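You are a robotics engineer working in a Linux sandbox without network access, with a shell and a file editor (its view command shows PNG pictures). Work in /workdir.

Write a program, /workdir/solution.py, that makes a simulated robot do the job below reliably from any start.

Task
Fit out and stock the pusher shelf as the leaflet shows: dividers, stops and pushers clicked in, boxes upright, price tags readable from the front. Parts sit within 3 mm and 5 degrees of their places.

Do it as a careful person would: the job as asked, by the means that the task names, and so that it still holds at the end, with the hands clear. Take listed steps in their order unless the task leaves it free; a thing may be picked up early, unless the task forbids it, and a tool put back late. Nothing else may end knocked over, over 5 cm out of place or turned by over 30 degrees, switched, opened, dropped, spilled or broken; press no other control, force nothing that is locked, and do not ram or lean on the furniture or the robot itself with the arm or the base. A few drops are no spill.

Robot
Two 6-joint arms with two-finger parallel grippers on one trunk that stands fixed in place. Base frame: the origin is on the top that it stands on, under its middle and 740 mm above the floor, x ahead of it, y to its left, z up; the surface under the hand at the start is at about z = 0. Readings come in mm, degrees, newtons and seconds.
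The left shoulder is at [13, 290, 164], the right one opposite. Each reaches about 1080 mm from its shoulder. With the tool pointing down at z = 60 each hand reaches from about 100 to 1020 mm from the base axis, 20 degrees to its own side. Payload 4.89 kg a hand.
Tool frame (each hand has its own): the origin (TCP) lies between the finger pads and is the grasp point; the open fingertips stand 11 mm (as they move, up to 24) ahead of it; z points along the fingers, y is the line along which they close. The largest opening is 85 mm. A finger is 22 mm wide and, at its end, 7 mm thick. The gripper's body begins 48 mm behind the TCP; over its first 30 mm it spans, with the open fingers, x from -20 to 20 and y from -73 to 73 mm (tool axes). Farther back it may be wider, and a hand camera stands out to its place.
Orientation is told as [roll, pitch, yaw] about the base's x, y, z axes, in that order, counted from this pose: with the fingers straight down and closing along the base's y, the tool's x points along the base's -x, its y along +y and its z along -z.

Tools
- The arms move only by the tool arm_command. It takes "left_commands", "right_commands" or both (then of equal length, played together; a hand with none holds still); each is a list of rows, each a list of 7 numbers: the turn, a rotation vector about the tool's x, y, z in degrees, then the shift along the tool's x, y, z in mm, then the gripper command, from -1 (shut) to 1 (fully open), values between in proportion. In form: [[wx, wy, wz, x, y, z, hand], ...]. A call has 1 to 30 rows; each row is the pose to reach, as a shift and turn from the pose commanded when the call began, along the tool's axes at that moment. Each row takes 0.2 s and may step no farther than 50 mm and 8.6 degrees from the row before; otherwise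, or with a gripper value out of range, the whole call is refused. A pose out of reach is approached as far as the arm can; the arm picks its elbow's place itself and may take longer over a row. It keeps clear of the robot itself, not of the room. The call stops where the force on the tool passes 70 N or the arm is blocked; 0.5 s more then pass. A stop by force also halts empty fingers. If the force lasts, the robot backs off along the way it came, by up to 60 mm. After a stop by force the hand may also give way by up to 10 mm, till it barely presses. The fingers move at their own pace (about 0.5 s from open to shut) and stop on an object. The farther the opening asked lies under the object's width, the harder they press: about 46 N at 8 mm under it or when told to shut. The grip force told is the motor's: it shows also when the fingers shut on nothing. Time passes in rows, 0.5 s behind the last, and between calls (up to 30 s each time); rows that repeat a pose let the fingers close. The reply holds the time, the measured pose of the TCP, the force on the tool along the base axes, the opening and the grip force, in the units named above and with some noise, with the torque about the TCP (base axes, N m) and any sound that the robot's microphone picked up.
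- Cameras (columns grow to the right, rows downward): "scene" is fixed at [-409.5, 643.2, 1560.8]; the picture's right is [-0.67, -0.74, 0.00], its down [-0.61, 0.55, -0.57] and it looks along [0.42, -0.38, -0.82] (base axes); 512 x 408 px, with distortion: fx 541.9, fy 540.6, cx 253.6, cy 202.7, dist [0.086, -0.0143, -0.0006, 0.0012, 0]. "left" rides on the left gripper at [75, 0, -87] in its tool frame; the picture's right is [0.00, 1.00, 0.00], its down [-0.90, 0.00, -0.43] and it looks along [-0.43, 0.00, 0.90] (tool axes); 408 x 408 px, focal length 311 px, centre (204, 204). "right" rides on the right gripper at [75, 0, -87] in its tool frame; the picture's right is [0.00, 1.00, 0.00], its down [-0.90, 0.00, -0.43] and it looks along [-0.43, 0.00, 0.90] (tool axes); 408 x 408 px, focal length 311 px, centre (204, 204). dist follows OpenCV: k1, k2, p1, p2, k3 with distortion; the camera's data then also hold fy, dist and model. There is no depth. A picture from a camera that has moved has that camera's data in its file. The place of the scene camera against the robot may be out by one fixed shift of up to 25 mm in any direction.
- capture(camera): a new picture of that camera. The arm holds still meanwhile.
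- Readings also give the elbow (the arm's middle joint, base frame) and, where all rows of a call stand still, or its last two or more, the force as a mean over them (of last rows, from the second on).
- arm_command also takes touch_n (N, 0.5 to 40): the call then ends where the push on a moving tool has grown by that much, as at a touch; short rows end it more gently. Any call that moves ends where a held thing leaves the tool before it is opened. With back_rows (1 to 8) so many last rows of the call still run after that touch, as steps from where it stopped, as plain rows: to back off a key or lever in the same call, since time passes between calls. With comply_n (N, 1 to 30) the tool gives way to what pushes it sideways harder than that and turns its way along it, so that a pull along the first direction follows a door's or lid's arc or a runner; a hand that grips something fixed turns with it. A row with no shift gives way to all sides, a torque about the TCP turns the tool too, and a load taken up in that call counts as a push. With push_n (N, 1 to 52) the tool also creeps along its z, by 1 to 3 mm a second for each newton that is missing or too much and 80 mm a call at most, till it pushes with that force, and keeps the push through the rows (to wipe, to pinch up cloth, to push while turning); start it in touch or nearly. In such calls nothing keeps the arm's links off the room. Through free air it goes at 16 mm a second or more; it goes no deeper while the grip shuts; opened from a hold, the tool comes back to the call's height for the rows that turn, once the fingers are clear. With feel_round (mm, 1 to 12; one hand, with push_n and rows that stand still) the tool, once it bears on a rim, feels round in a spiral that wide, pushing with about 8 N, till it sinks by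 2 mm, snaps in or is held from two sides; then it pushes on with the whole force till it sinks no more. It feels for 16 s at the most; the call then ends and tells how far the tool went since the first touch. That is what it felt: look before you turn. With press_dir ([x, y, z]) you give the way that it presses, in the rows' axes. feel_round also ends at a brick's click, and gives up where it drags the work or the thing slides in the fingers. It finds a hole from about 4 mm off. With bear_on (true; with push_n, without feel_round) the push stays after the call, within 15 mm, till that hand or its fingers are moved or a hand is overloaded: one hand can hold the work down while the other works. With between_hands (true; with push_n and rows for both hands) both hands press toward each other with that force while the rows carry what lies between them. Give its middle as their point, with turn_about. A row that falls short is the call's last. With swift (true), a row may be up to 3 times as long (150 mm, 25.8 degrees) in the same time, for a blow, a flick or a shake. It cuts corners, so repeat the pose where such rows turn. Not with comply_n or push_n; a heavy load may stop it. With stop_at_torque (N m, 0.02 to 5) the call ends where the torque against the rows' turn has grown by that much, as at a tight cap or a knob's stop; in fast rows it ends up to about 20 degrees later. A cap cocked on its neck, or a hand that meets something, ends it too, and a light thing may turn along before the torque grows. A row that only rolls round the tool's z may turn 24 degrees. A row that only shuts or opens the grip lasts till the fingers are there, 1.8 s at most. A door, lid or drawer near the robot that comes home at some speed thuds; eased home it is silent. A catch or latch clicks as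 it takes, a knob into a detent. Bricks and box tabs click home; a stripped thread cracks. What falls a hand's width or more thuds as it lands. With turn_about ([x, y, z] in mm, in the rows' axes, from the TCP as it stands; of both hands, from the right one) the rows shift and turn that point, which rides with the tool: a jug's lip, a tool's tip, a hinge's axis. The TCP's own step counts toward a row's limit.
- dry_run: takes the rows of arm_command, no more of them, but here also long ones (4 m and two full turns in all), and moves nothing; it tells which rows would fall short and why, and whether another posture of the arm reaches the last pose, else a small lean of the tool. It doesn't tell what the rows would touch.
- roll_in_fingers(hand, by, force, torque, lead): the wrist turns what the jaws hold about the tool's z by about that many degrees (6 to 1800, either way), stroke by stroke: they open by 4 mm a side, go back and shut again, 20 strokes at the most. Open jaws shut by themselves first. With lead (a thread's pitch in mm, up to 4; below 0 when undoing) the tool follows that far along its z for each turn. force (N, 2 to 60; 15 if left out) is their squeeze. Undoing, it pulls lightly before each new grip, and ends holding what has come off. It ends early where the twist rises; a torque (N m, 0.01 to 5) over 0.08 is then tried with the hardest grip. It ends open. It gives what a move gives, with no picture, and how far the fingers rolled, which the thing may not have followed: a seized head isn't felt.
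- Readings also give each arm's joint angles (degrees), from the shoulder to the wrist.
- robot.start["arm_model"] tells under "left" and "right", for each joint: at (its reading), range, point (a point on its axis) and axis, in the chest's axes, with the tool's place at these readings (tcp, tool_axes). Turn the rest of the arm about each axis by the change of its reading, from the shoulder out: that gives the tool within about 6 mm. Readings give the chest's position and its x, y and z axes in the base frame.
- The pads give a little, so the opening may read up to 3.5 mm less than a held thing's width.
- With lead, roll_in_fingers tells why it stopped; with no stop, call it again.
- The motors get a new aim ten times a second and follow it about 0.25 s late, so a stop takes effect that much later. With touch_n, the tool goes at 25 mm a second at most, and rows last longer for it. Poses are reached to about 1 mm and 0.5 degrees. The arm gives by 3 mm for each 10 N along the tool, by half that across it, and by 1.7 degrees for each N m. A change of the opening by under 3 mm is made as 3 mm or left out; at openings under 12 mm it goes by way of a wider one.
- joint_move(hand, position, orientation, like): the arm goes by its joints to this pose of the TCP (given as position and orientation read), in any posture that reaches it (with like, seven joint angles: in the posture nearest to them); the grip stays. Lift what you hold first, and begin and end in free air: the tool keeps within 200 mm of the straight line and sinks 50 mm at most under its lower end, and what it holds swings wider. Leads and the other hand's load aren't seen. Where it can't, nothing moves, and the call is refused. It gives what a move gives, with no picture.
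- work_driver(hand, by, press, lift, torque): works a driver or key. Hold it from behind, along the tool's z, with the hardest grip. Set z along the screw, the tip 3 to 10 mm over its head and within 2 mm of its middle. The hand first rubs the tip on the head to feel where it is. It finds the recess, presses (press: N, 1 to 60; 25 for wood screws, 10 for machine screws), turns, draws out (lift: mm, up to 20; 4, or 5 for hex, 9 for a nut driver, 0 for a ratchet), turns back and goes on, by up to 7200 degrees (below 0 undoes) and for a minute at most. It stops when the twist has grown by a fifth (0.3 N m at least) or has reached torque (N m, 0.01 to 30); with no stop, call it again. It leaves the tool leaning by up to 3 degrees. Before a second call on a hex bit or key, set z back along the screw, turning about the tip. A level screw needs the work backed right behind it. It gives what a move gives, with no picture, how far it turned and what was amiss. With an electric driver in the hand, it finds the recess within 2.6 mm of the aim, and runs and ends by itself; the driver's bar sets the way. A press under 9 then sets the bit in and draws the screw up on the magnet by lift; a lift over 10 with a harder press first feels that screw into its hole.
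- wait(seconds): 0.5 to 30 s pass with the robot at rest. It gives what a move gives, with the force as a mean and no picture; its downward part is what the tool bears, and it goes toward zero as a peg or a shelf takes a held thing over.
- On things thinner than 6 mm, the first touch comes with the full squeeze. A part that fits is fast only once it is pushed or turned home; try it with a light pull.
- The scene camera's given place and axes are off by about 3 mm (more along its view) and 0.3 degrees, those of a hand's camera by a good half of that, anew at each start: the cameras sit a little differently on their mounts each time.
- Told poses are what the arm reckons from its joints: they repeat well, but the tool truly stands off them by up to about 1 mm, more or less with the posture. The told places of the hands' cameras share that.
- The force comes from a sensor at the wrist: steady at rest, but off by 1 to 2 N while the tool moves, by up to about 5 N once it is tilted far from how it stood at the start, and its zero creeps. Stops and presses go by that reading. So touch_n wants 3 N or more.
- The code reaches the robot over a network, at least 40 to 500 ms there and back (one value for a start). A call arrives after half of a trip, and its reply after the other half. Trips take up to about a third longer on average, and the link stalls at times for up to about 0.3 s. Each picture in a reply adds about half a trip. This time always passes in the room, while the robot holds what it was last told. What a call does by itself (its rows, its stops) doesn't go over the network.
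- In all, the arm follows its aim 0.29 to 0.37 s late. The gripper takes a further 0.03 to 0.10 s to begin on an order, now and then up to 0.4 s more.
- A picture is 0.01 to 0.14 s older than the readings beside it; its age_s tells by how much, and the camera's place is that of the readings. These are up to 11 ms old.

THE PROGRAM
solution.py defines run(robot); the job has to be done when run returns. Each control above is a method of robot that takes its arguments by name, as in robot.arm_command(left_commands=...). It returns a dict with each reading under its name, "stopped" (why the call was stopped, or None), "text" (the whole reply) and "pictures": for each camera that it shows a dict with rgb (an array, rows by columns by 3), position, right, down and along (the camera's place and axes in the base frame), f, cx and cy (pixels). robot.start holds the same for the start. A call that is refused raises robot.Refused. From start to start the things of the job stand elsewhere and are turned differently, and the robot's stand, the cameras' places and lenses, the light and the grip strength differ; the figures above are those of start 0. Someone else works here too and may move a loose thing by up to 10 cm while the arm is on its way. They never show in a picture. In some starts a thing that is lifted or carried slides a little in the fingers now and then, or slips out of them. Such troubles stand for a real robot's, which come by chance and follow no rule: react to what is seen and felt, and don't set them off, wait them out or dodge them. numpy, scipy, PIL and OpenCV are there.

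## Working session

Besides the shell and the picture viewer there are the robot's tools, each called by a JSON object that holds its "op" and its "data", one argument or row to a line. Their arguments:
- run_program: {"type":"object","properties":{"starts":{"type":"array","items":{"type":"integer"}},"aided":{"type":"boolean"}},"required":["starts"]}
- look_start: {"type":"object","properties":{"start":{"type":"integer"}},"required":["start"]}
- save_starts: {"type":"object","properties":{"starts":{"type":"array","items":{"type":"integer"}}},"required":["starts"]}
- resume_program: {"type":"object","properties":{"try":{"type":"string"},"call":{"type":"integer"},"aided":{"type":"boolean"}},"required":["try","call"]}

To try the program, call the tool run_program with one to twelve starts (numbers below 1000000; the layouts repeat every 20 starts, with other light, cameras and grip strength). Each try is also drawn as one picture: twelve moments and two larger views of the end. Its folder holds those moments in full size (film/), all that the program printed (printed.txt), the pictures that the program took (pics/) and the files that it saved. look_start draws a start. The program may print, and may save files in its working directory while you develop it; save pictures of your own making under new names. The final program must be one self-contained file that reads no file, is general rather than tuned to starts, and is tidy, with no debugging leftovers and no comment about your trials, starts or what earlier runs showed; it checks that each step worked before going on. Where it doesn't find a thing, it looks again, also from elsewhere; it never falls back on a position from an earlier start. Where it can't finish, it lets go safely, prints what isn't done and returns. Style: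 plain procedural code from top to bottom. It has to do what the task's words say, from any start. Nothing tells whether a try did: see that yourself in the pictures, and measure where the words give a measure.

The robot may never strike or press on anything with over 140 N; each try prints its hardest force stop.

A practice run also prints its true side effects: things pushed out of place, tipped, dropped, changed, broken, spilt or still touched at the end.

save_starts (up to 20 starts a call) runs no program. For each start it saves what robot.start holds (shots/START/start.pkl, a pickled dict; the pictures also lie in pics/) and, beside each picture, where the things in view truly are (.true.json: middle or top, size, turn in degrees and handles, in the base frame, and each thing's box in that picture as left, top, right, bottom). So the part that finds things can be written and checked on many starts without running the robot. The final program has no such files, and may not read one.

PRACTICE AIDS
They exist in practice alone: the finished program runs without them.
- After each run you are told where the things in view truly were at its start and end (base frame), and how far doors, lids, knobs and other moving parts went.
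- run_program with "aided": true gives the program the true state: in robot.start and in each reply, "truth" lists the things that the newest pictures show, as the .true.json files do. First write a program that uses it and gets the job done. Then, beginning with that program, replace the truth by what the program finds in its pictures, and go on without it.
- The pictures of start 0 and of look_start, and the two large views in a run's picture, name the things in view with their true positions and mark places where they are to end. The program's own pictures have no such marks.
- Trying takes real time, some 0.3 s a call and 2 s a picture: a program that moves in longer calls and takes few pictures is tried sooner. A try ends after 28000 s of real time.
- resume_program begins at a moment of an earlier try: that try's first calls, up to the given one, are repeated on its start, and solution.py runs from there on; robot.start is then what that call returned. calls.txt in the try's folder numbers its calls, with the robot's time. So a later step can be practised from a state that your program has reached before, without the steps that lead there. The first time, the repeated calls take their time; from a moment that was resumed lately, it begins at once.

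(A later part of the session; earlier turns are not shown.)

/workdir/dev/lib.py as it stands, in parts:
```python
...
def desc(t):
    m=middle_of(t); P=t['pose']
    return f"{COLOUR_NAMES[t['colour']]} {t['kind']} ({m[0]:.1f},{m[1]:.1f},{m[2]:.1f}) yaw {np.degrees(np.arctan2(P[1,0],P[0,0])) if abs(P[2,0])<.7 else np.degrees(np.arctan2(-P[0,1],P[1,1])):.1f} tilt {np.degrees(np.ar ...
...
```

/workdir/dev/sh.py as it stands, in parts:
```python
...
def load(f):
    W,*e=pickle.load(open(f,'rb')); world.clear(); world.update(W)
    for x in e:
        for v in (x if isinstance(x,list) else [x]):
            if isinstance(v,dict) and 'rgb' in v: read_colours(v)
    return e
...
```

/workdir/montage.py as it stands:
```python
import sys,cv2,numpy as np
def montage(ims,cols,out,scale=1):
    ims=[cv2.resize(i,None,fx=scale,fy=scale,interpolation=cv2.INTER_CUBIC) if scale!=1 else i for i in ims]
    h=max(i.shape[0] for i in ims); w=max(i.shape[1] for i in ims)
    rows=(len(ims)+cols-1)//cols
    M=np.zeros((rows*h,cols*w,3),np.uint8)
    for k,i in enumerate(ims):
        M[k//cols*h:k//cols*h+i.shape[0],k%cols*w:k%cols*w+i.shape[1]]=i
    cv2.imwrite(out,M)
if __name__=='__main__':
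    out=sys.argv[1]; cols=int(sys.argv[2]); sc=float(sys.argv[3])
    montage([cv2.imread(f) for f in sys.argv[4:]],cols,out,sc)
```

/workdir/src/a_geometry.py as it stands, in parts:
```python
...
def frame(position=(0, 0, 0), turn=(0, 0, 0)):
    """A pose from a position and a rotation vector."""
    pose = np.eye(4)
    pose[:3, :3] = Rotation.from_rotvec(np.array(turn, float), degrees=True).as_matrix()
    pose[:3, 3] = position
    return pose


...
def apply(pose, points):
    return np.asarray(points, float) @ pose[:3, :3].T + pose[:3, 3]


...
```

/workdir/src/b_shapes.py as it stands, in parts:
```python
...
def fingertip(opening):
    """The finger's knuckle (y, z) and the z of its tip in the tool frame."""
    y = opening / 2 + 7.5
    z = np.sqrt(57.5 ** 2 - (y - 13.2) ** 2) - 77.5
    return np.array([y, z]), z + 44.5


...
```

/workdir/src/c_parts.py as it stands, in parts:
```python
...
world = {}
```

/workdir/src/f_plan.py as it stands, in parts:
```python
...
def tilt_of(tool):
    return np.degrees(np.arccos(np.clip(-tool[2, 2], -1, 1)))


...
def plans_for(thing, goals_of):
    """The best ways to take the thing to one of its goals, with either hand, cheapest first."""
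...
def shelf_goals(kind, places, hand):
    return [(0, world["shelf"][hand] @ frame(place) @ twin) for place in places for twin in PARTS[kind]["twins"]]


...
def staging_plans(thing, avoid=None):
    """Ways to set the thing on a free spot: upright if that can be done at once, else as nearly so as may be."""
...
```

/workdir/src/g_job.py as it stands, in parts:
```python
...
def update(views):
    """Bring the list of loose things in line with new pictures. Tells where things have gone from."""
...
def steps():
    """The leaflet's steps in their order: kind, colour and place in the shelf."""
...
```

{"op": "run_program", "data": {
  "starts": [30,31,32,33,34,35,36,37,38,39,42]
}}

```text
start 30: the program ran to its end; ended at 114 s after 77 calls; force stops 0; side effects: none; picture: runs/013_start30/film.png
truly, at the start (base frame, mm): mini zip bag box middle [304.0, -326.0, 45.0], turned -94.0 degrees; mini zip bag box middle [490.0, -287.0, 45.0], turned -116.0 degrees; ice cube bag box middle [418.0, -342.0, 45.0], turned -95.0 degrees; ice cube bag box middle [414.0, -418.0, 45.0], turned -68.0 degrees; blue price tag middle [154.0, -226.0, 8.0], turned -76.0 degrees; bag clip box middle [276.0, -239.0, 45.0], turned -93.0 degrees; bag clip box middle [374.0, -259.0, 45.0], turned 31.0 degrees; green price tag middle [282.0, -397.0, 8.0], turned -26.0 degrees; shelf divider middle [143.0, 90.0, 27.0], turned 1.0 degrees; shelf divider middle [217.0, 209.0, 27.0], turned -18.0 degrees; shelf divider middle [302.0, 205.0, 27.0], turned -4.0 degrees; shelf divider middle [417.0, 178.0, 27.0], turned -15.0 degrees; front stop middle [321.0, 462.0, 6.0], turned 155.0 degrees; front stop middle [361.0, 333.0, 18.0], turned -9.0 degrees; lane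 pusher middle [280.0, 342.0, 33.0], turned -80.0 degrees; front stop middle [285.0, 407.0, 18.0], turned -3.0 degrees
truly, at the end (base frame, mm): mini zip bag box middle [304.0, -326.0, 45.0], turned -94.0 degrees; mini zip bag box middle [490.0, -287.0, 45.0], turned -116.0 degrees; red price tag middle [182.0, -462.0, 8.0], turned -94.0 degrees; ice cube bag box middle [418.0, -342.0, 45.0], turned -95.0 degrees; ice cube bag box middle [414.0, -418.0, 45.0], turned -68.0 degrees; blue price tag middle [154.0, -226.0, 8.0], turned -76.0 degrees; bag clip box middle [276.0, -239.0, 45.0], turned -93.0 degrees; bag clip box middle [374.0, -259.0, 45.0], turned 31.0 degrees; green price tag middle [282.0, -397.0, 8.0], turned -26.0 degrees; shelf divider middle [143.0, 90.0, 27.0], turned 1.0 degrees; shelf divider middle [217.0, 209.0, 27.0], turned -18.0 degrees; shelf divider middle [302.0, 205.0, 27.0], turned -4.0 degrees; shelf divider middle [417.0, 178.0, 27.0], turned -15.0 degrees; front stop middle [321.0, 462.0, 6.0], turned 155.0 degrees; front stop middle [361.0, 333.0, 18.0], turned -9.0 degrees; lane pusher middle [280.0, 342.0, 33.0], turned -80.0 degrees
19 21 real 233 cpu 24

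start 31: the program ran to its end; ended at 112 s after 77 calls; force stops 0; side effects: none; picture: runs/013_start31/film.png
truly, at the start (base frame, mm): mini zip bag box middle [322.0, -252.0, 45.0], turned -103.0 degrees; mini zip bag box middle [404.0, -255.0, 45.0], turned -68.0 degrees; red price tag middle [228.0, -383.0, 8.0], turned -77.0 degrees; ice cube bag box middle [295.0, -374.0, 45.0], turned -126.0 degrees; ice cube bag box middle [432.0, -368.0, 45.0], turned -90.0 degrees; blue price tag middle [226.0, -142.0, 8.0], turned -104.0 degrees; bag clip box middle [295.0, -147.0, 45.0], turned 133.0 degrees; bag clip box middle [389.0, -130.0, 45.0], turned -113.0 degrees; green price tag middle [146.0, -262.0, 8.0], turned -4.0 degrees; shelf divider middle [239.0, 299.0, 27.0], turned 27.0 degrees; shelf divider middle [318.0, 307.0, 27.0], turned -4.0 degrees; shelf divider middle [405.0, 276.0, 27.0], turned -2.0 degrees; lane pusher middle [224.0, 435.0, 18.0], turned 62.0 degrees; front stop middle [372.0, 457.0, 18.0], turned 14.0 degrees; lane pusher middle [310.0, 447.0, 33.0], turned -97.0 degrees; front stop middle [444.0, 472.0, 18.0], turned 12.0 degrees
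truly, at the end (base frame, mm): mini zip bag box middle [322.0, -252.0, 45.0], turned -103.0 degrees; mini zip bag box middle [404.0, -255.0, 45.0], turned -68.0 degrees; ice cube bag box middle [295.0, -374.0, 45.0], turned -126.0 degrees; ice cube bag box middle [432.0, -368.0, 45.0], turned -90.0 degrees; blue price tag middle [226.0, -142.0, 8.0], turned -104.0 degrees; bag clip box middle [295.0, -147.0, 45.0], turned 133.0 degrees; bag clip box middle [389.0, -130.0, 45.0], turned -113.0 degrees; green price tag middle [146.0, -262.0, 8.0], turned -4.0 degrees; shelf divider middle [142.0, 281.0, 27.0], turned -12.0 degrees; shelf divider middle [239.0, 299.0, 27.0], turned 27.0 degrees; shelf divider middle [405.0, 276.0, 27.0], turned -2.0 degrees; front stop middle [372.0, 457.0, 18.0], turned 14.0 degrees; front stop middle [444.0, 472.0, 18.0], turned 12.0 degrees; lane pusher middle [465.0, 349.0, 33.0], turned -116.0 degrees; leaflet middle [579.0, -17.0, 133.0], turned -100.0 degrees
19 21 real 222 cpu 24

start 32: the program ran to its end; ended at 110 s after 77 calls; force stops 0; side effects: none; picture: runs/013_start32/film.png
truly, at the start (base frame, mm): mini zip bag box middle [306.0, -346.0, 45.0], turned -74.0 degrees; mini zip bag box middle [386.0, -354.0, 45.0], turned -126.0 degrees; red price tag middle [150.0, -340.0, 8.0], turned -70.0 degrees; ice cube bag box middle [284.0, -458.0, 45.0], turned -106.0 degrees; ice cube bag box middle [492.0, -421.0, 45.0], turned -102.0 degrees; blue price tag middle [126.0, -144.0, 8.0], turned -82.0 degrees; bag clip box middle [294.0, -245.0, 45.0], turned -27.0 degrees; bag clip box middle [417.0, -237.0, 45.0], turned -161.0 degrees; green price tag middle [132.0, -260.0, 8.0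], turned -73.0 degrees; shelf divider middle [257.0, 212.0, 27.0], turned 17.0 degrees; shelf divider middle [322.0, 217.0, 27.0], turned -6.0 degrees; shelf divider middle [417.0, 197.0, 27.0], turned -9.0 degrees; front stop middle [211.0, 422.0, 18.0], turned 28.0 degrees; front stop middle [300.0, 431.0, 18.0], turned 23.0 degrees; lane pusher middle [242.0, 345.0, 33.0], turned -105.0 degrees; front stop middle [481.0, 321.0, 18.0], turned 31.0 degrees
truly, at the end (base frame, mm): mini zip bag box middle [306.0, -346.0, 45.0], turned -74.0 degrees; mini zip bag box middle [386.0, -354.0, 45.0], turned -126.0 degrees; red price tag middle [150.0, -340.0, 8.0], turned -70.0 degrees; ice cube bag box middle [284.0, -458.0, 45.0], turned -106.0 degrees; ice cube bag box middle [492.0, -421.0, 45.0], turned -102.0 degrees; blue price tag middle [126.0, -144.0, 8.0], turned -82.0 degrees; bag clip box middle [294.0, -245.0, 45.0], turned -27.0 degrees; bag clip box middle [417.0, -237.0, 45.0], turned -161.0 degrees; green price tag middle [132.0, -260.0, 8.0], turned -73.0 degrees; shelf divider middle [165.0, 142.0, 27.0], turned 11.0 degrees; shelf divider middle [257.0, 212.0, 27.0], turned 17.0 degrees; shelf divider middle [322.0, 217.0, 27.0], turned -6.0 degrees; shelf divider middle [417.0, 197.0, 27.0], turned -9.0 degrees; front stop middle [211.0, 422.0, 18.0], turned 28.0 degrees; lane pusher middle [133.0, 271.0, 33.0], turned -114.0 degrees; front stop middle [300.0, 431.0, 18.0], turned 23.0 degrees
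19 21 real 226 cpu 24

start 33: the program ran to its end; ended at 108 s after 77 calls; force stops 0; side effects: none; picture: runs/013_start33/film.png
truly, at the start (base frame, mm): mini zip bag box middle [155.0, -169.0, 45.0], turned -130.0 degrees; mini zip bag box middle [395.0, -250.0, 45.0], turned -78.0 degrees; red price tag middle [141.0, -264.0, 8.0], turned -98.0 degrees; ice cube bag box middle [299.0, -290.0, 45.0], turned -104.0 degrees; ice cube bag box middle [363.0, -370.0, 45.0], turned 53.0 degrees; blue price tag middle [141.0, -48.0, 8.0], turned -81.0 degrees; bag clip box middle [307.0, -199.0, 45.0], turned -99.0 degrees; bag clip box middle [391.0, -141.0, 45.0], turned -89.0 degrees; green price tag middle [249.0, -149.0, 8.0], turned -110.0 degrees; shelf divider middle [99.0, 182.0, 27.0], turned -33.0 degrees; shelf divider middle [222.0, 269.0, 27.0], turned -36.0 degrees; shelf divider middle [324.0, 301.0, 27.0], turned -4.0 degrees; shelf divider middle [416.0, 280.0, 27.0], turned -3.0 degrees; front stop middle [175.0, 523.0, 18.0], turned 13.0 degrees; front stop middle [318.0, 541.0, 6.0], turned -16.0 degrees; front stop middle [516.0, 378.0, 18.0], turned -24.0 degrees
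truly, at the end (base frame, mm): mini zip bag box middle [155.0, -169.0, 45.0], turned -130.0 degrees; mini zip bag box middle [395.0, -250.0, 45.0], turned -78.0 degrees; red price tag middle [141.0, -264.0, 8.0], turned -98.0 degrees; ice cube bag box middle [299.0, -290.0, 45.0], turned -104.0 degrees; ice cube bag box middle [363.0, -370.0, 45.0], turned 53.0 degrees; blue price tag middle [141.0, -48.0, 8.0], turned -81.0 degrees; bag clip box middle [307.0, -199.0, 45.0], turned -99.0 degrees; bag clip box middle [391.0, -141.0, 45.0], turned -89.0 degrees; green price tag middle [249.0, -149.0, 8.0], turned -110.0 degrees; shelf divider middle [99.0, 182.0, 27.0], turned -33.0 degrees; shelf divider middle [222.0, 269.0, 27.0], turned -36.0 degrees; shelf divider middle [324.0, 301.0, 27.0], turned -4.0 degrees; shelf divider middle [416.0, 280.0, 27.0], turned -3.0 degrees; lane pusher middle [234.0, 428.0, 18.0], turned -171.0 degrees; lane pusher middle [299.0, 437.0, 33.0], turned -90.0 degrees; leaflet middle [601.0, 114.0, 133.0], turned -93.0 degrees
19 21 real 223 cpu 24

start 34: the program ran to its end; ended at 105 s after 77 calls; force stops 0; side effects: none; picture: runs/013_start34/film.png
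truly, at the start (base frame, mm): mini zip bag box middle [307.0, -357.0, 45.0], turned 168.0 degrees; mini zip bag box middle [428.0, -351.0, 45.0], turned -115.0 degrees; red price tag middle [212.0, -433.0, 8.0], turned -122.0 degrees; ice cube bag box middle [323.0, -438.0, 45.0], turned -101.0 degrees; ice cube bag box middle [432.0, -429.0, 45.0], turned -127.0 degrees; bag clip box middle [299.0, -263.0, 45.0], turned -98.0 degrees; bag clip box middle [377.0, -273.0, 45.0], turned -90.0 degrees; green price tag middle [186.0, -279.0, 8.0], turned 7.0 degrees; shelf divider middle [128.0, 112.0, 27.0], turned 30.0 degrees; shelf divider middle [237.0, 187.0, 27.0], turned 27.0 degrees; shelf divider middle [326.0, 190.0, 27.0], turned -7.0 degrees; shelf divider middle [395.0, 195.0, 27.0], turned -13.0 degrees; lane pusher middle [118.0, 235.0, 33.0], turned -52.0 degrees; front stop middle [455.0, 403.0, 18.0], turned -5.0 degrees; lane pusher middle [392.0, 346.0, 18.0], turned 99.0 degrees; leaflet middle [563.0, -54.0, 133.0], turned -86.0 degrees
truly, at the end (base frame, mm): mini zip bag box middle [307.0, -357.0, 45.0], turned 168.0 degrees; mini zip bag box middle [428.0, -351.0, 45.0], turned -115.0 degrees; red price tag middle [212.0, -433.0, 8.0], turned -122.0 degrees; ice cube bag box middle [323.0, -438.0, 45.0], turned -101.0 degrees; ice cube bag box middle [432.0, -429.0, 45.0], turned -127.0 degrees; bag clip box middle [299.0, -263.0, 45.0], turned -98.0 degrees; bag clip box middle [377.0, -273.0, 45.0], turned -90.0 degrees; shelf divider middle [128.0, 112.0, 27.0], turned 30.0 degrees; shelf divider middle [326.0, 190.0, 27.0], turned -7.0 degrees; front stop middle [162.0, 351.0, 18.0], turned -10.0 degrees; lane pusher middle [118.0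, 235.0, 33.0], turned -52.0 degrees; front stop middle [190.0, 298.0, 18.0], turned -10.0 degrees; leaflet middle [563.0, -54.0, 133.0], turned -86.0 degrees
19 21 real 226 cpu 24

start 35: the program ran to its end; ended at 138 s after 77 calls; force stops 0; side effects: none; picture: runs/013_start35/film.png
truly, at the start (base frame, mm): mini zip bag box middle [301.0, -349.0, 45.0], turned -99.0 degrees; mini zip bag box middle [451.0, -301.0, 45.0], turned -69.0 degrees; red price tag middle [185.0, -425.0, 8.0], turned 86.0 degrees; ice cube bag box middle [429.0, -468.0, 45.0], turned -75.0 degrees; ice cube bag box middle [394.0, -387.0, 45.0], turned -93.0 degrees; blue price tag middle [167.0, -226.0, 8.0], turned -74.0 degrees; bag clip box middle [286.0, -253.0, 45.0], turned -114.0 degrees; bag clip box middle [375.0, -231.0, 45.0], turned -37.0 degrees; green price tag middle [138.0, -308.0, 8.0], turned -96.0 degrees; shelf divider middle [168.0, 172.0, 27.0], turned -20.0 degrees; shelf divider middle [255.0, 205.0, 27.0], turned 7.0 degrees; shelf divider middle [311.0, 199.0, 27.0], turned 7.0 degrees; shelf divider middle [390.0, 223.0, 5.0], turned -19.0 degrees; front stop middle [270.0, 451.0, 18.0], turned 29.0 degrees; front stop middle [310.0, 406.0, 18.0], turned 8.0 degrees; lane pusher middle [253.0, 330.0, 33.0], turned -60.0 degrees
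truly, at the end (base frame, mm): mini zip bag box middle [301.0, -349.0, 45.0], turned -99.0 degrees; mini zip bag box middle [451.0, -301.0, 45.0], turned -69.0 degrees; ice cube bag box middle [429.0, -468.0, 45.0], turned -75.0 degrees; ice cube bag box middle [394.0, -387.0, 45.0], turned -93.0 degrees; blue price tag middle [167.0, -226.0, 8.0], turned -74.0 degrees; bag clip box middle [286.0, -253.0, 45.0], turned -114.0 degrees; bag clip box middle [375.0, -231.0, 45.0], turned -37.0 degrees; green price tag middle [138.0, -308.0, 8.0], turned -96.0 degrees; shelf divider middle [168.0, 172.0, 27.0], turned -20.0 degrees; shelf divider middle [255.0, 205.0, 27.0], turned 7.0 degrees; shelf divider middle [311.0, 199.0, 27.0], turned 7.0 degrees; shelf divider middle [390.0, 223.0, 5.0], turned -19.0 degrees; front stop middle [389.0, 414.0, 6.0], turned -1.0 degrees; leaflet middle [568.0, 5.0, 133.0], turned -89.0 degrees
19 21 real 267 cpu 25

start 36: the program ran to its end; ended at 118 s after 77 calls; force stops 0; side effects: none; picture: runs/013_start36/film.png
truly, at the start (base frame, mm): mini zip bag box middle [311.0, -246.0, 45.0], turned 175.0 degrees; mini zip bag box middle [455.0, -157.0, 45.0], turned -121.0 degrees; red price tag middle [121.0, -201.0, 8.0], turned 11.0 degrees; ice cube bag box middle [309.0, -324.0, 45.0], turned -113.0 degrees; ice cube bag box middle [457.0, -333.0, 45.0], turned -92.0 degrees; bag clip box middle [308.0, -181.0, 45.0], turned -97.0 degrees; bag clip box middle [389.0, -123.0, 45.0], turned -105.0 degrees; shelf divider middle [204.0, 225.0, 27.0], turned -25.0 degrees; shelf divider middle [271.0, 288.0, 27.0], turned 0.0 degrees; shelf divider middle [330.0, 304.0, 27.0], turned 5.0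 degrees; shelf divider middle [383.0, 280.0, 27.0], turned 9.0 degrees; front stop middle [139.0, 510.0, 18.0], turned -5.0 degrees; lane pusher middle [209.0, 379.0, 18.0], turned -7.0 degrees; front stop middle [234.0, 465.0, 6.0], turned 123.0 degrees; lane pusher middle [304.0, 429.0, 33.0], turned -89.0 degrees; front stop middle [366.0, 488.0, 18.0], turned 5.0 degrees
truly, at the end (base frame, mm): mini zip bag box middle [311.0, -246.0, 45.0], turned 175.0 degrees; mini zip bag box middle [455.0, -157.0, 45.0], turned -121.0 degrees; red price tag middle [121.0, -201.0, 8.0], turned 11.0 degrees; ice cube bag box middle [309.0, -324.0, 45.0], turned -113.0 degrees; ice cube bag box middle [457.0, -333.0, 45.0], turned -92.0 degrees; blue price tag middle [207.0, -154.0, 8.0], turned -111.0 degrees; bag clip box middle [308.0, -181.0, 45.0], turned -97.0 degrees; bag clip box middle [389.0, -123.0, 45.0], turned -105.0 degrees; green price tag middle [231.0, -293.0, 8.0], turned -77.0 degrees; shelf divider middle [204.0, 225.0, 27.0], turned -25.0 degrees; shelf divider middle [271.0, 288.0, 27.0], turned 0.0 degrees; shelf divider middle [330.0, 304.0, 27.0], turned 5.0 degrees; shelf divider middle [383.0, 280.0, 27.0], turned 9.0 degrees; front stop middle [139.0, 510.0, 18.0], turned -5.0 degrees; lane pusher middle [209.0, 379.0, 18.0], turned -7.0 degrees; front stop middle [234.0, 465.0, 6.0], turned 123.0 degrees
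19 21 real 237 cpu 25

start 37: the program ran to its end; ended at 102 s after 77 calls; force stops 0; side effects: none; picture: runs/013_start37/film.png
truly, at the start (base frame, mm): mini zip bag box middle [295.0, -328.0, 45.0], turned -103.0 degrees; mini zip bag box middle [411.0, -330.0, 45.0], turned -86.0 degrees; red price tag middle [207.0, -439.0, 8.0], turned -121.0 degrees; ice cube bag box middle [306.0, -464.0, 45.0], turned 16.0 degrees; ice cube bag box middle [395.0, -414.0, 45.0], turned -79.0 degrees; bag clip box middle [313.0, -236.0, 45.0], turned -74.0 degrees; bag clip box middle [384.0, -247.0, 45.0], turned -97.0 degrees; green price tag middle [185.0, -320.0, 8.0], turned 175.0 degrees; shelf divider middle [203.0, 221.0, 27.0], turned 28.0 degrees; shelf divider middle [292.0, 217.0, 27.0], turned 3.0 degrees; shelf divider middle [329.0, 210.0, 27.0], turned 1.0 degrees; shelf divider middle [407.0, 206.0, 27.0], turned -18.0 degrees; front stop middle [221.0, 403.0, 18.0], turned 34.0 degrees; lane pusher middle [222.0, 342.0, 33.0], turned -74.0 degrees; front stop middle [285.0, 405.0, 18.0], turned -3.0 degrees; lane pusher middle [317.0, 340.0, 33.0], turned -92.0 degrees
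truly, at the end (base frame, mm): mini zip bag box middle [295.0, -328.0, 45.0], turned -103.0 degrees; mini zip bag box middle [411.0, -330.0, 45.0], turned -86.0 degrees; red price tag middle [207.0, -439.0, 8.0], turned -121.0 degrees; ice cube bag box middle [306.0, -464.0, 45.0], turned 16.0 degrees; ice cube bag box middle [395.0, -414.0, 45.0], turned -79.0 degrees; blue price tag middle [111.0, -199.0, 8.0], turned -74.0 degrees; bag clip box middle [313.0, -236.0, 45.0], turned -74.0 degrees; bag clip box middle [384.0, -247.0, 45.0], turned -97.0 degrees; shelf divider middle [203.0, 221.0, 27.0], turned 28.0 degrees; shelf divider middle [292.0, 217.0, 27.0], turned 3.0 degrees; shelf divider middle [329.0, 210.0, 27.0], turned 1.0 degrees; front stop middle [221.0, 403.0, 18.0], turned 34.0 degrees; lane pusher middle [222.0, 342.0, 33.0], turned -74.0 degrees; front stop middle [285.0, 405.0, 18.0], turned -3.0 degrees; lane pusher middle [317.0, 340.0, 33.0], turned -92.0 degrees; front stop middle [415.0, 313.0, 18.0], turned -3.0 degrees
19 21 real 208 cpu 25

start 38: the program ran to its end; ended at 107 s after 77 calls; force stops 0; side effects: none; picture: runs/013_start38/film.png
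truly, at the start (base frame, mm): mini zip bag box middle [302.0, -334.0, 45.0], turned -89.0 degrees; mini zip bag box middle [433.0, -345.0, 45.0], turned -69.0 degrees; red price tag middle [240.0, -436.0, 8.0], turned -12.0 degrees; ice cube bag box middle [316.0, -416.0, 45.0], turned -115.0 degrees; ice cube bag box middle [439.0, -428.0, 45.0], turned -112.0 degrees; bag clip box middle [301.0, -231.0, 45.0], turned -54.0 degrees; bag clip box middle [370.0, -254.0, 45.0], turned -91.0 degrees; green price tag middle [214.0, -344.0, 8.0], turned -126.0 degrees; shelf divider middle [129.0, 163.0, 27.0], turned -17.0 degrees; shelf divider middle [247.0, 183.0, 27.0], turned 12.0 degrees; shelf divider middle [325.0, 215.0, 27.0], turned -5.0 degrees; shelf divider middle [383.0, 216.0, 27.0], turned -12.0 degrees; front stop middle [237.0, 469.0, 6.0], turned -134.0 degrees; lane pusher middle [176.0, 317.0, 18.0], turned 17.0 degrees; front stop middle [442.0, 345.0, 6.0], turned 78.0 degrees; lane pusher middle [257.0, 315.0, 33.0], turned -69.0 degrees
truly, at the end (base frame, mm): mini zip bag box middle [302.0, -334.0, 45.0], turned -89.0 degrees; mini zip bag box middle [433.0, -345.0, 45.0], turned -69.0 degrees; red price tag middle [240.0, -436.0, 8.0], turned -12.0 degrees; ice cube bag box middle [316.0, -416.0, 45.0], turned -115.0 degrees; ice cube bag box middle [439.0, -428.0, 45.0], turned -112.0 degrees; blue price tag middle [112.0, -155.0, 8.0], turned -36.0 degrees; bag clip box middle [301.0, -231.0, 45.0], turned -54.0 degrees; bag clip box middle [370.0, -254.0, 45.0], turned -91.0 degrees; green price tag middle [214.0, -344.0, 8.0], turned -126.0 degrees; shelf divider middle [129.0, 163.0, 27.0], turned -17.0 degrees; shelf divider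 middle [247.0, 183.0, 27.0], turned 12.0 degrees; shelf divider middle [325.0, 215.0, 27.0], turned -5.0 degrees; shelf divider middle [383.0, 216.0, 27.0], turned -12.0 degrees; front stop middle [237.0, 469.0, 6.0], turned -134.0 degrees; lane pusher middle [176.0, 317.0, 18.0], turned 17.0 degrees; front stop middle [442.0, 345.0, 6.0], turned 78.0 degrees
19 21 real 215 cpu 25

start 39: the program ran to its end; ended at 104 s after 77 calls; force stops 0; side effects: none; picture: runs/013_start39/film.png
truly, at the start (base frame, mm): mini zip bag box middle [287.0, -332.0, 45.0], turned -75.0 degrees; mini zip bag box middle [403.0, -348.0, 45.0], turned -97.0 degrees; red price tag middle [347.0, -345.0, 8.0], turned -89.0 degrees; ice cube bag box middle [283.0, -456.0, 45.0], turned -55.0 degrees; ice cube bag box middle [421.0, -450.0, 45.0], turned 65.0 degrees; blue price tag middle [111.0, -163.0, 8.0], turned -84.0 degrees; bag clip box middle [312.0, -244.0, 45.0], turned -69.0 degrees; bag clip box middle [411.0, -260.0, 45.0], turned -82.0 degrees; shelf divider middle [123.0, 89.0, 27.0], turned -9.0 degrees; shelf divider middle [240.0, 200.0, 5.0], turned 6.0 degrees; shelf divider middle [334.0, 213.0, 5.0], turned 13.0 degrees; shelf divider middle [456.0, 203.0, 27.0], turned -13.0 degrees; front stop middle [202.0, 377.0, 18.0], turned 3.0 degrees; lane pusher middle [92.0, 298.0, 33.0], turned -99.0 degrees; front stop middle [387.0, 438.0, 18.0], turned 2.0 degrees; lane pusher middle [268.0, 345.0, 33.0], turned -75.0 degrees
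truly, at the end (base frame, mm): mini zip bag box middle [287.0, -332.0, 45.0], turned -75.0 degrees; mini zip bag box middle [403.0, -348.0, 45.0], turned -97.0 degrees; red price tag middle [347.0, -345.0, 8.0], turned -89.0 degrees; ice cube bag box middle [283.0, -456.0, 45.0], turned -55.0 degrees; ice cube bag box middle [421.0, -450.0, 45.0], turned 65.0 degrees; blue price tag middle [111.0, -163.0, 8.0], turned -84.0 degrees; bag clip box middle [312.0, -244.0, 45.0], turned -69.0 degrees; bag clip box middle [411.0, -260.0, 45.0], turned -82.0 degrees; shelf divider middle [123.0, 89.0, 27.0], turned -9.0 degrees; shelf divider middle [240.0, 200.0, 5.0], turned 6.0 degrees; shelf divider middle [334.0, 213.0, 5.0], turned 13.0 degrees; front stop middle [202.0, 377.0, 18.0], turned 3.0 degrees; lane pusher middle [92.0, 298.0, 33.0], turned -99.0 degrees; front stop middle [387.0, 438.0, 18.0], turned 2.0 degrees; lane pusher middle [268.0, 345.0, 33.0], turned -75.0 degrees; front stop middle [309.0, 413.0, 18.0], turned 39.0 degrees
19 21 real 219 cpu 25

start 42: the program ran to its end; ended at 105 s after 77 calls; force stops 0; side effects: none; picture: runs/013_start42/film.png
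truly, at the start (base frame, mm): mini zip bag box middle [296.0, -250.0, 45.0], turned -84.0 degrees; mini zip bag box middle [476.0, -129.0, 45.0], turned -72.0 degrees; red price tag middle [324.0, -392.0, 8.0], turned -66.0 degrees; ice cube bag box middle [166.0, -296.0, 45.0], turned -78.0 degrees; ice cube bag box middle [480.0, -256.0, 45.0], turned -119.0 degrees; blue price tag middle [245.0, -154.0, 8.0], turned 52.0 degrees; bag clip box middle [308.0, -146.0, 45.0], turned -84.0 degrees; bag clip box middle [402.0, -150.0, 45.0], turned -140.0 degrees; green price tag middle [221.0, -226.0, 8.0], turned -84.0 degrees; shelf divider middle [130.0, 252.0, 27.0], turned -13.0 degrees; shelf divider middle [276.0, 295.0, 27.0], turned 10.0 degrees; shelf divider middle [337.0, 319.0, 27.0], turned -9.0 degrees; shelf divider middle [404.0, 277.0, 27.0], turned 7.0 degrees; front stop middle [153.0, 511.0, 18.0], turned 2.0 degrees; lane pusher middle [211.0, 435.0, 33.0], turned -105.0 degrees; front stop middle [330.0, 503.0, 18.0], turned 1.0 degrees
truly, at the end (base frame, mm): mini zip bag box middle [296.0, -250.0, 45.0], turned -84.0 degrees; mini zip bag box middle [476.0, -129.0, 45.0], turned -72.0 degrees; red price tag middle [324.0, -392.0, 8.0], turned -66.0 degrees; ice cube bag box middle [166.0, -296.0, 45.0], turned -78.0 degrees; ice cube bag box middle [480.0, -256.0, 45.0], turned -119.0 degrees; blue price tag middle [245.0, -154.0, 8.0], turned 52.0 degrees; bag clip box middle [308.0, -146.0, 45.0], turned -84.0 degrees; bag clip box middle [402.0, -150.0, 45.0], turned -140.0 degrees; green price tag middle [221.0, -226.0, 8.0], turned -84.0 degrees; shelf divider middle [276.0, 295.0, 27.0], turned 10.0 degrees; shelf divider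 middle [337.0, 319.0, 27.0], turned -9.0 degrees; shelf divider middle [404.0, 277.0, 27.0], turned 7.0 degrees; front stop middle [153.0, 511.0, 18.0], turned 2.0 degrees; lane pusher middle [211.0, 435.0, 33.0], turned -105.0 degrees; front stop middle [330.0, 503.0, 18.0], turned 1.0 degrees; lane pusher middle [278.0, 415.0, 33.0], turned -89.0 degrees
19 21 real 221 cpu 23
```

```bash
cd /workdir && for d in runs/012_start* runs/013_start*; do s=${d##*start}; f=$(ls $d/*_views.pkl); [ $s != 22 ] && cp $f data/L$((s%20)).pkl; done; ls data; cat runs/013_start42/log.txt | head -5; cat > dev/t14.py <<'E'
exec(open('/workdir/dev/lib.py').read())
def pd(p):
    g=p['grasp']; return f"{p['hand'][0]} w{g['width']} o{p['opening']} tilt {tilt_of(p['thing']['pose']@g['grip']):.0f}->{tilt_of(p['goal']@g['grip']):.0f} tip{apply(g['grip'],(0,0,fingertip(g['width'])[1])).round().astype(int)} way{len(p['way'])} c{p['cost']:.1f}"
def loadL(s):
    W,V=pickle.load(open(f'data/L{s}.pkl','rb')); world.clear(); world.update(W); world['held']={}; return V
if sys.argv[0].endswith('t14.py'):
  for s in map(int,sys.argv[1:]):
    loadL(s); T0=time.time(); print('layout',s)
    for kind,colour,pl in steps():
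        t0=time.time()
        for n in range(4):
            c=[t for t in world['things'] if (t['kind'],t['colour'],t['placed'])==(kind,colour,False)]
            up=[t for t in c if t['pose'][2,2]>.9]
            ps=sorted([p for t in up for p in plans_for(t,lambda h:shelf_goals(kind,[pl],h))],key=lambda p:p['cost']); how='direct'
            if not ps and kind=='divider' and not up: ps=sorted([p for t in c for p in plans_for(t,handover_goals)],key=lambda p:p['cost']); how='handover'
            if not ps: ps=sorted([p for t in c for p in staging_plans(t)],key=lambda p:p['cost']); how='STAGE'
            t=ps[0]['thing'] if ps else c[0]
            if how!='direct' or ps[0]['cost']>6: print('  ',desc(t).split(' n')[0].ljust(54),how,pd(ps[0]) if ps else 'NONE',round(time.time()-t0,1),flush=True)
            if how=='STAGE' and ps: t['pose']=ps[0]['goal']
            else: break
        t['pose']=world['shelf']['left']@frame(pl); t['placed']=True
    print('   time',round(time.time()-T0))
E
export OMP_NUM_THREADS=1 OPENBLAS_NUM_THREADS=1; python3 -m cProfile -s cumtime dev/t14.py 1 2>&1 | head -50
```

```text
L0.pkl
L1.pkl
L10.pkl
L11.pkl
L12.pkl
L13.pkl
L14.pkl
L15.pkl
L16.pkl
L17.pkl
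L18.pkl
L19.pkl
L2.pkl
L3.pkl
L4.pkl
L5.pkl
L6.pkl
L7.pkl
L8.pkl
L9.pkl
px.pkl
survey0.pkl
survey15.pkl
survey16.pkl
survey17.pkl
survey19.pkl
survey5.pkl
survey7.pkl
survey9.pkl
w0.pkl
w15.pkl
w16.pkl
w17.pkl
w19.pkl
w5.pkl
w7.pkl
w9.pkl
[5s c5] first search ['blue box (-99.7,153.6,28.0) yaw 106.3 tilt 90 n26 s0.96']
[8s c8] first search ['blue box (-99.7,153.6,28.0) yaw 106.3 tilt 90 n26 s0.96', 'red box (294.2,-248.8,45.0) yaw -172.8 tilt 0 n104 s0.88', 'blue box (163.6,-295.4,45.0) yaw 10.9 tilt 0 n114 s0.97']
[105s c77] survey 19 [4, 7, 6] [323.4  51.4  27.9] [323.5  52.2  28. ]
[105s c77] red box (296.7,-249.4,45.0) yaw -173.5 tilt 0 n435 s0.98
[105s c77] red box (476.2,-129.1,45.0) yaw -161.2 tilt 0 n278 s0.97
layout 1
   red tag (209.4,-407.7,8.0) yaw -126.4 tilt 0           STAGE NONE 3.3
   green tag (204.6,-329.3,8.0) yaw -63.5 tilt 0          STAGE r w30 o42 tilt 23->22 tip[ 0 -2  7] way1 c5.8 2.0
   blue box (425.7,-337.3,45.0) yaw 28.5 tilt 0           direct r w56 o68 tilt 0->0 tip[ 0  0 79] way1 c6.0 5.4
   green box (374.0,-243.4,45.0) yaw 3.9 tilt 0           direct r w56 o68 tilt 0->0 tip[ 0  0 79] way1 c6.0 5.0
   black pusher (121.8,294.3,18.0) yaw -111.9 tilt 90     STAGE NONE 1.0
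   time 57
         31277277 function calls (31248410 primitive calls) in 57.936 seconds

   Ordered by: cumulative time

   ncalls  tottime  percall  cumtime  percall filename:lineno(function)
    518/1    0.006    0.000   57.938   57.938 {built-in method builtins.exec}
        1    0.038    0.038   57.938   57.938 t14.py:1(<module>)
       38    0.364    0.010   56.793    1.495 f_plan.py:70(plans_for)
    15158    0.516    0.000   27.885    0.002 e_motion.py:79(body_room)
    14118    0.148    0.000   22.128    0.002 f_plan.py:36(pick_cost)
     1518    0.116    0.000   18.214    0.012 e_motion.py:122(way_out)
     3085    0.008    0.000   15.419    0.005 {built-in method builtins.all}
     9939    0.046    0.000   15.399    0.002 e_motion.py:133(<genexpr>)
    45213    4.478    0.000   11.111    0.000 b_shapes.py:104(room_to)
    68941    7.572    0.000   10.619    0.000 e_motion.py:40(margin_of)
     3770    0.065    0.000    5.342    0.001 f_plan.py:50(best_goal)
  1548847    5.184    0.000    5.184    0.000 {method 'reduce' of 'numpy.ufunc' objects}
        5    0.187    0.037    5.159    1.032 f_plan.py:13(grasps_of)
    57187    0.089    0.000    4.918    0.000 e_motion.py:51(hand_points)
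    39118    1.921    0.000    4.884    0.000 a_geometry.py:71(arm_joints)
    45474    1.256    0.000    4.294    0.000 a_geometry.py:58(arm_chain)
   644001    2.045    0.000    4.194    0.000 _linalg.py:2623(norm)
        3    0.008    0.003    4.154    1.385 f_plan.py:123(staging_plans)
   555902    0.537    0.000    4.026    0.000 fromnumeric.py:2241(clip)
       50    0.860    0.017    3.977    0.080 e_motion.py:24(relief)
   635265    0.344    0.000    3.778    0.000 fromnumeric.py:51(_wrapfunc)
    30316    0.497    0.000    3.772    0.000 b_shapes.py:90(arm_capsules)
   361809    2.705    0.000    3.716    0.000 a_geometry.py:17(frame)
   367431    3.505    0.000    3.618    0.000 a_geometry.py:29(apply)
    30316    1.032    0.000    3.434    0.000 e_motion.py:64(under_shoulder)
476762/464086    0.103    0.000    3.369    0.000 {built-in method builtins.min}
       37    0.005    0.000    3.305    0.089 b_shapes.py:70(hand_shape)
    19014    0.018    0.000    3.268    0.000 f_plan.py:58(<genexpr>)
      118    0.306    0.003    3.228    0.027 b_shapes.py:38(skin)
    15158    0.068    0.000    3.171    0.000 e_motion.py:73(park_pose)
     7056    0.635    0.000    3.081    0.000 b_shapes.py:49(depth_in)
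   555902    2.682    0.000    2.808    0.000 _methods.py:98(_clip)
   430747    0.183    0.000    2.756    0.000 {method 'clip' of 'numpy.ndarray' objects}
    24197    0.013    0.000    2.394    0.000 {method 'max' of 'numpy.ndarray' objects}
    24819    0.008    0.000    2.383    0.000 _methods.py:41(_amax)
    45390    0.730    0.000    2.361    0.000 numeric.py:1556(cross)
    29248    0.037    0.000    2.303    0.000 _arraysetops_impl.py:145(unique)
    29248    0.207    0.000    2.205    0.000 _arraysetops_impl.py:348(_unique1d)
```

```bash
cd /workdir && export OMP_NUM_THREADS=1 OPENBLAS_NUM_THREADS=1; python3 dev/t14.py 0 2 3 4 5 6 7 8 9 10 > /tmp/o1 2>&1 & cd /workdir; OMP_NUM_THREADS=1 OPENBLAS_NUM_THREADS=1 python3 dev/t14.py 11 12 13 14 15 16 17 18 19 > /tmp/o2 2>&1; wait; cat /tmp/o1 /tmp/o2 | grep -v "box.*direct"
```

```text
Still running in the background as job /tmp/bash_jobs.1000/b327e00984d9 (pid 3260).
```

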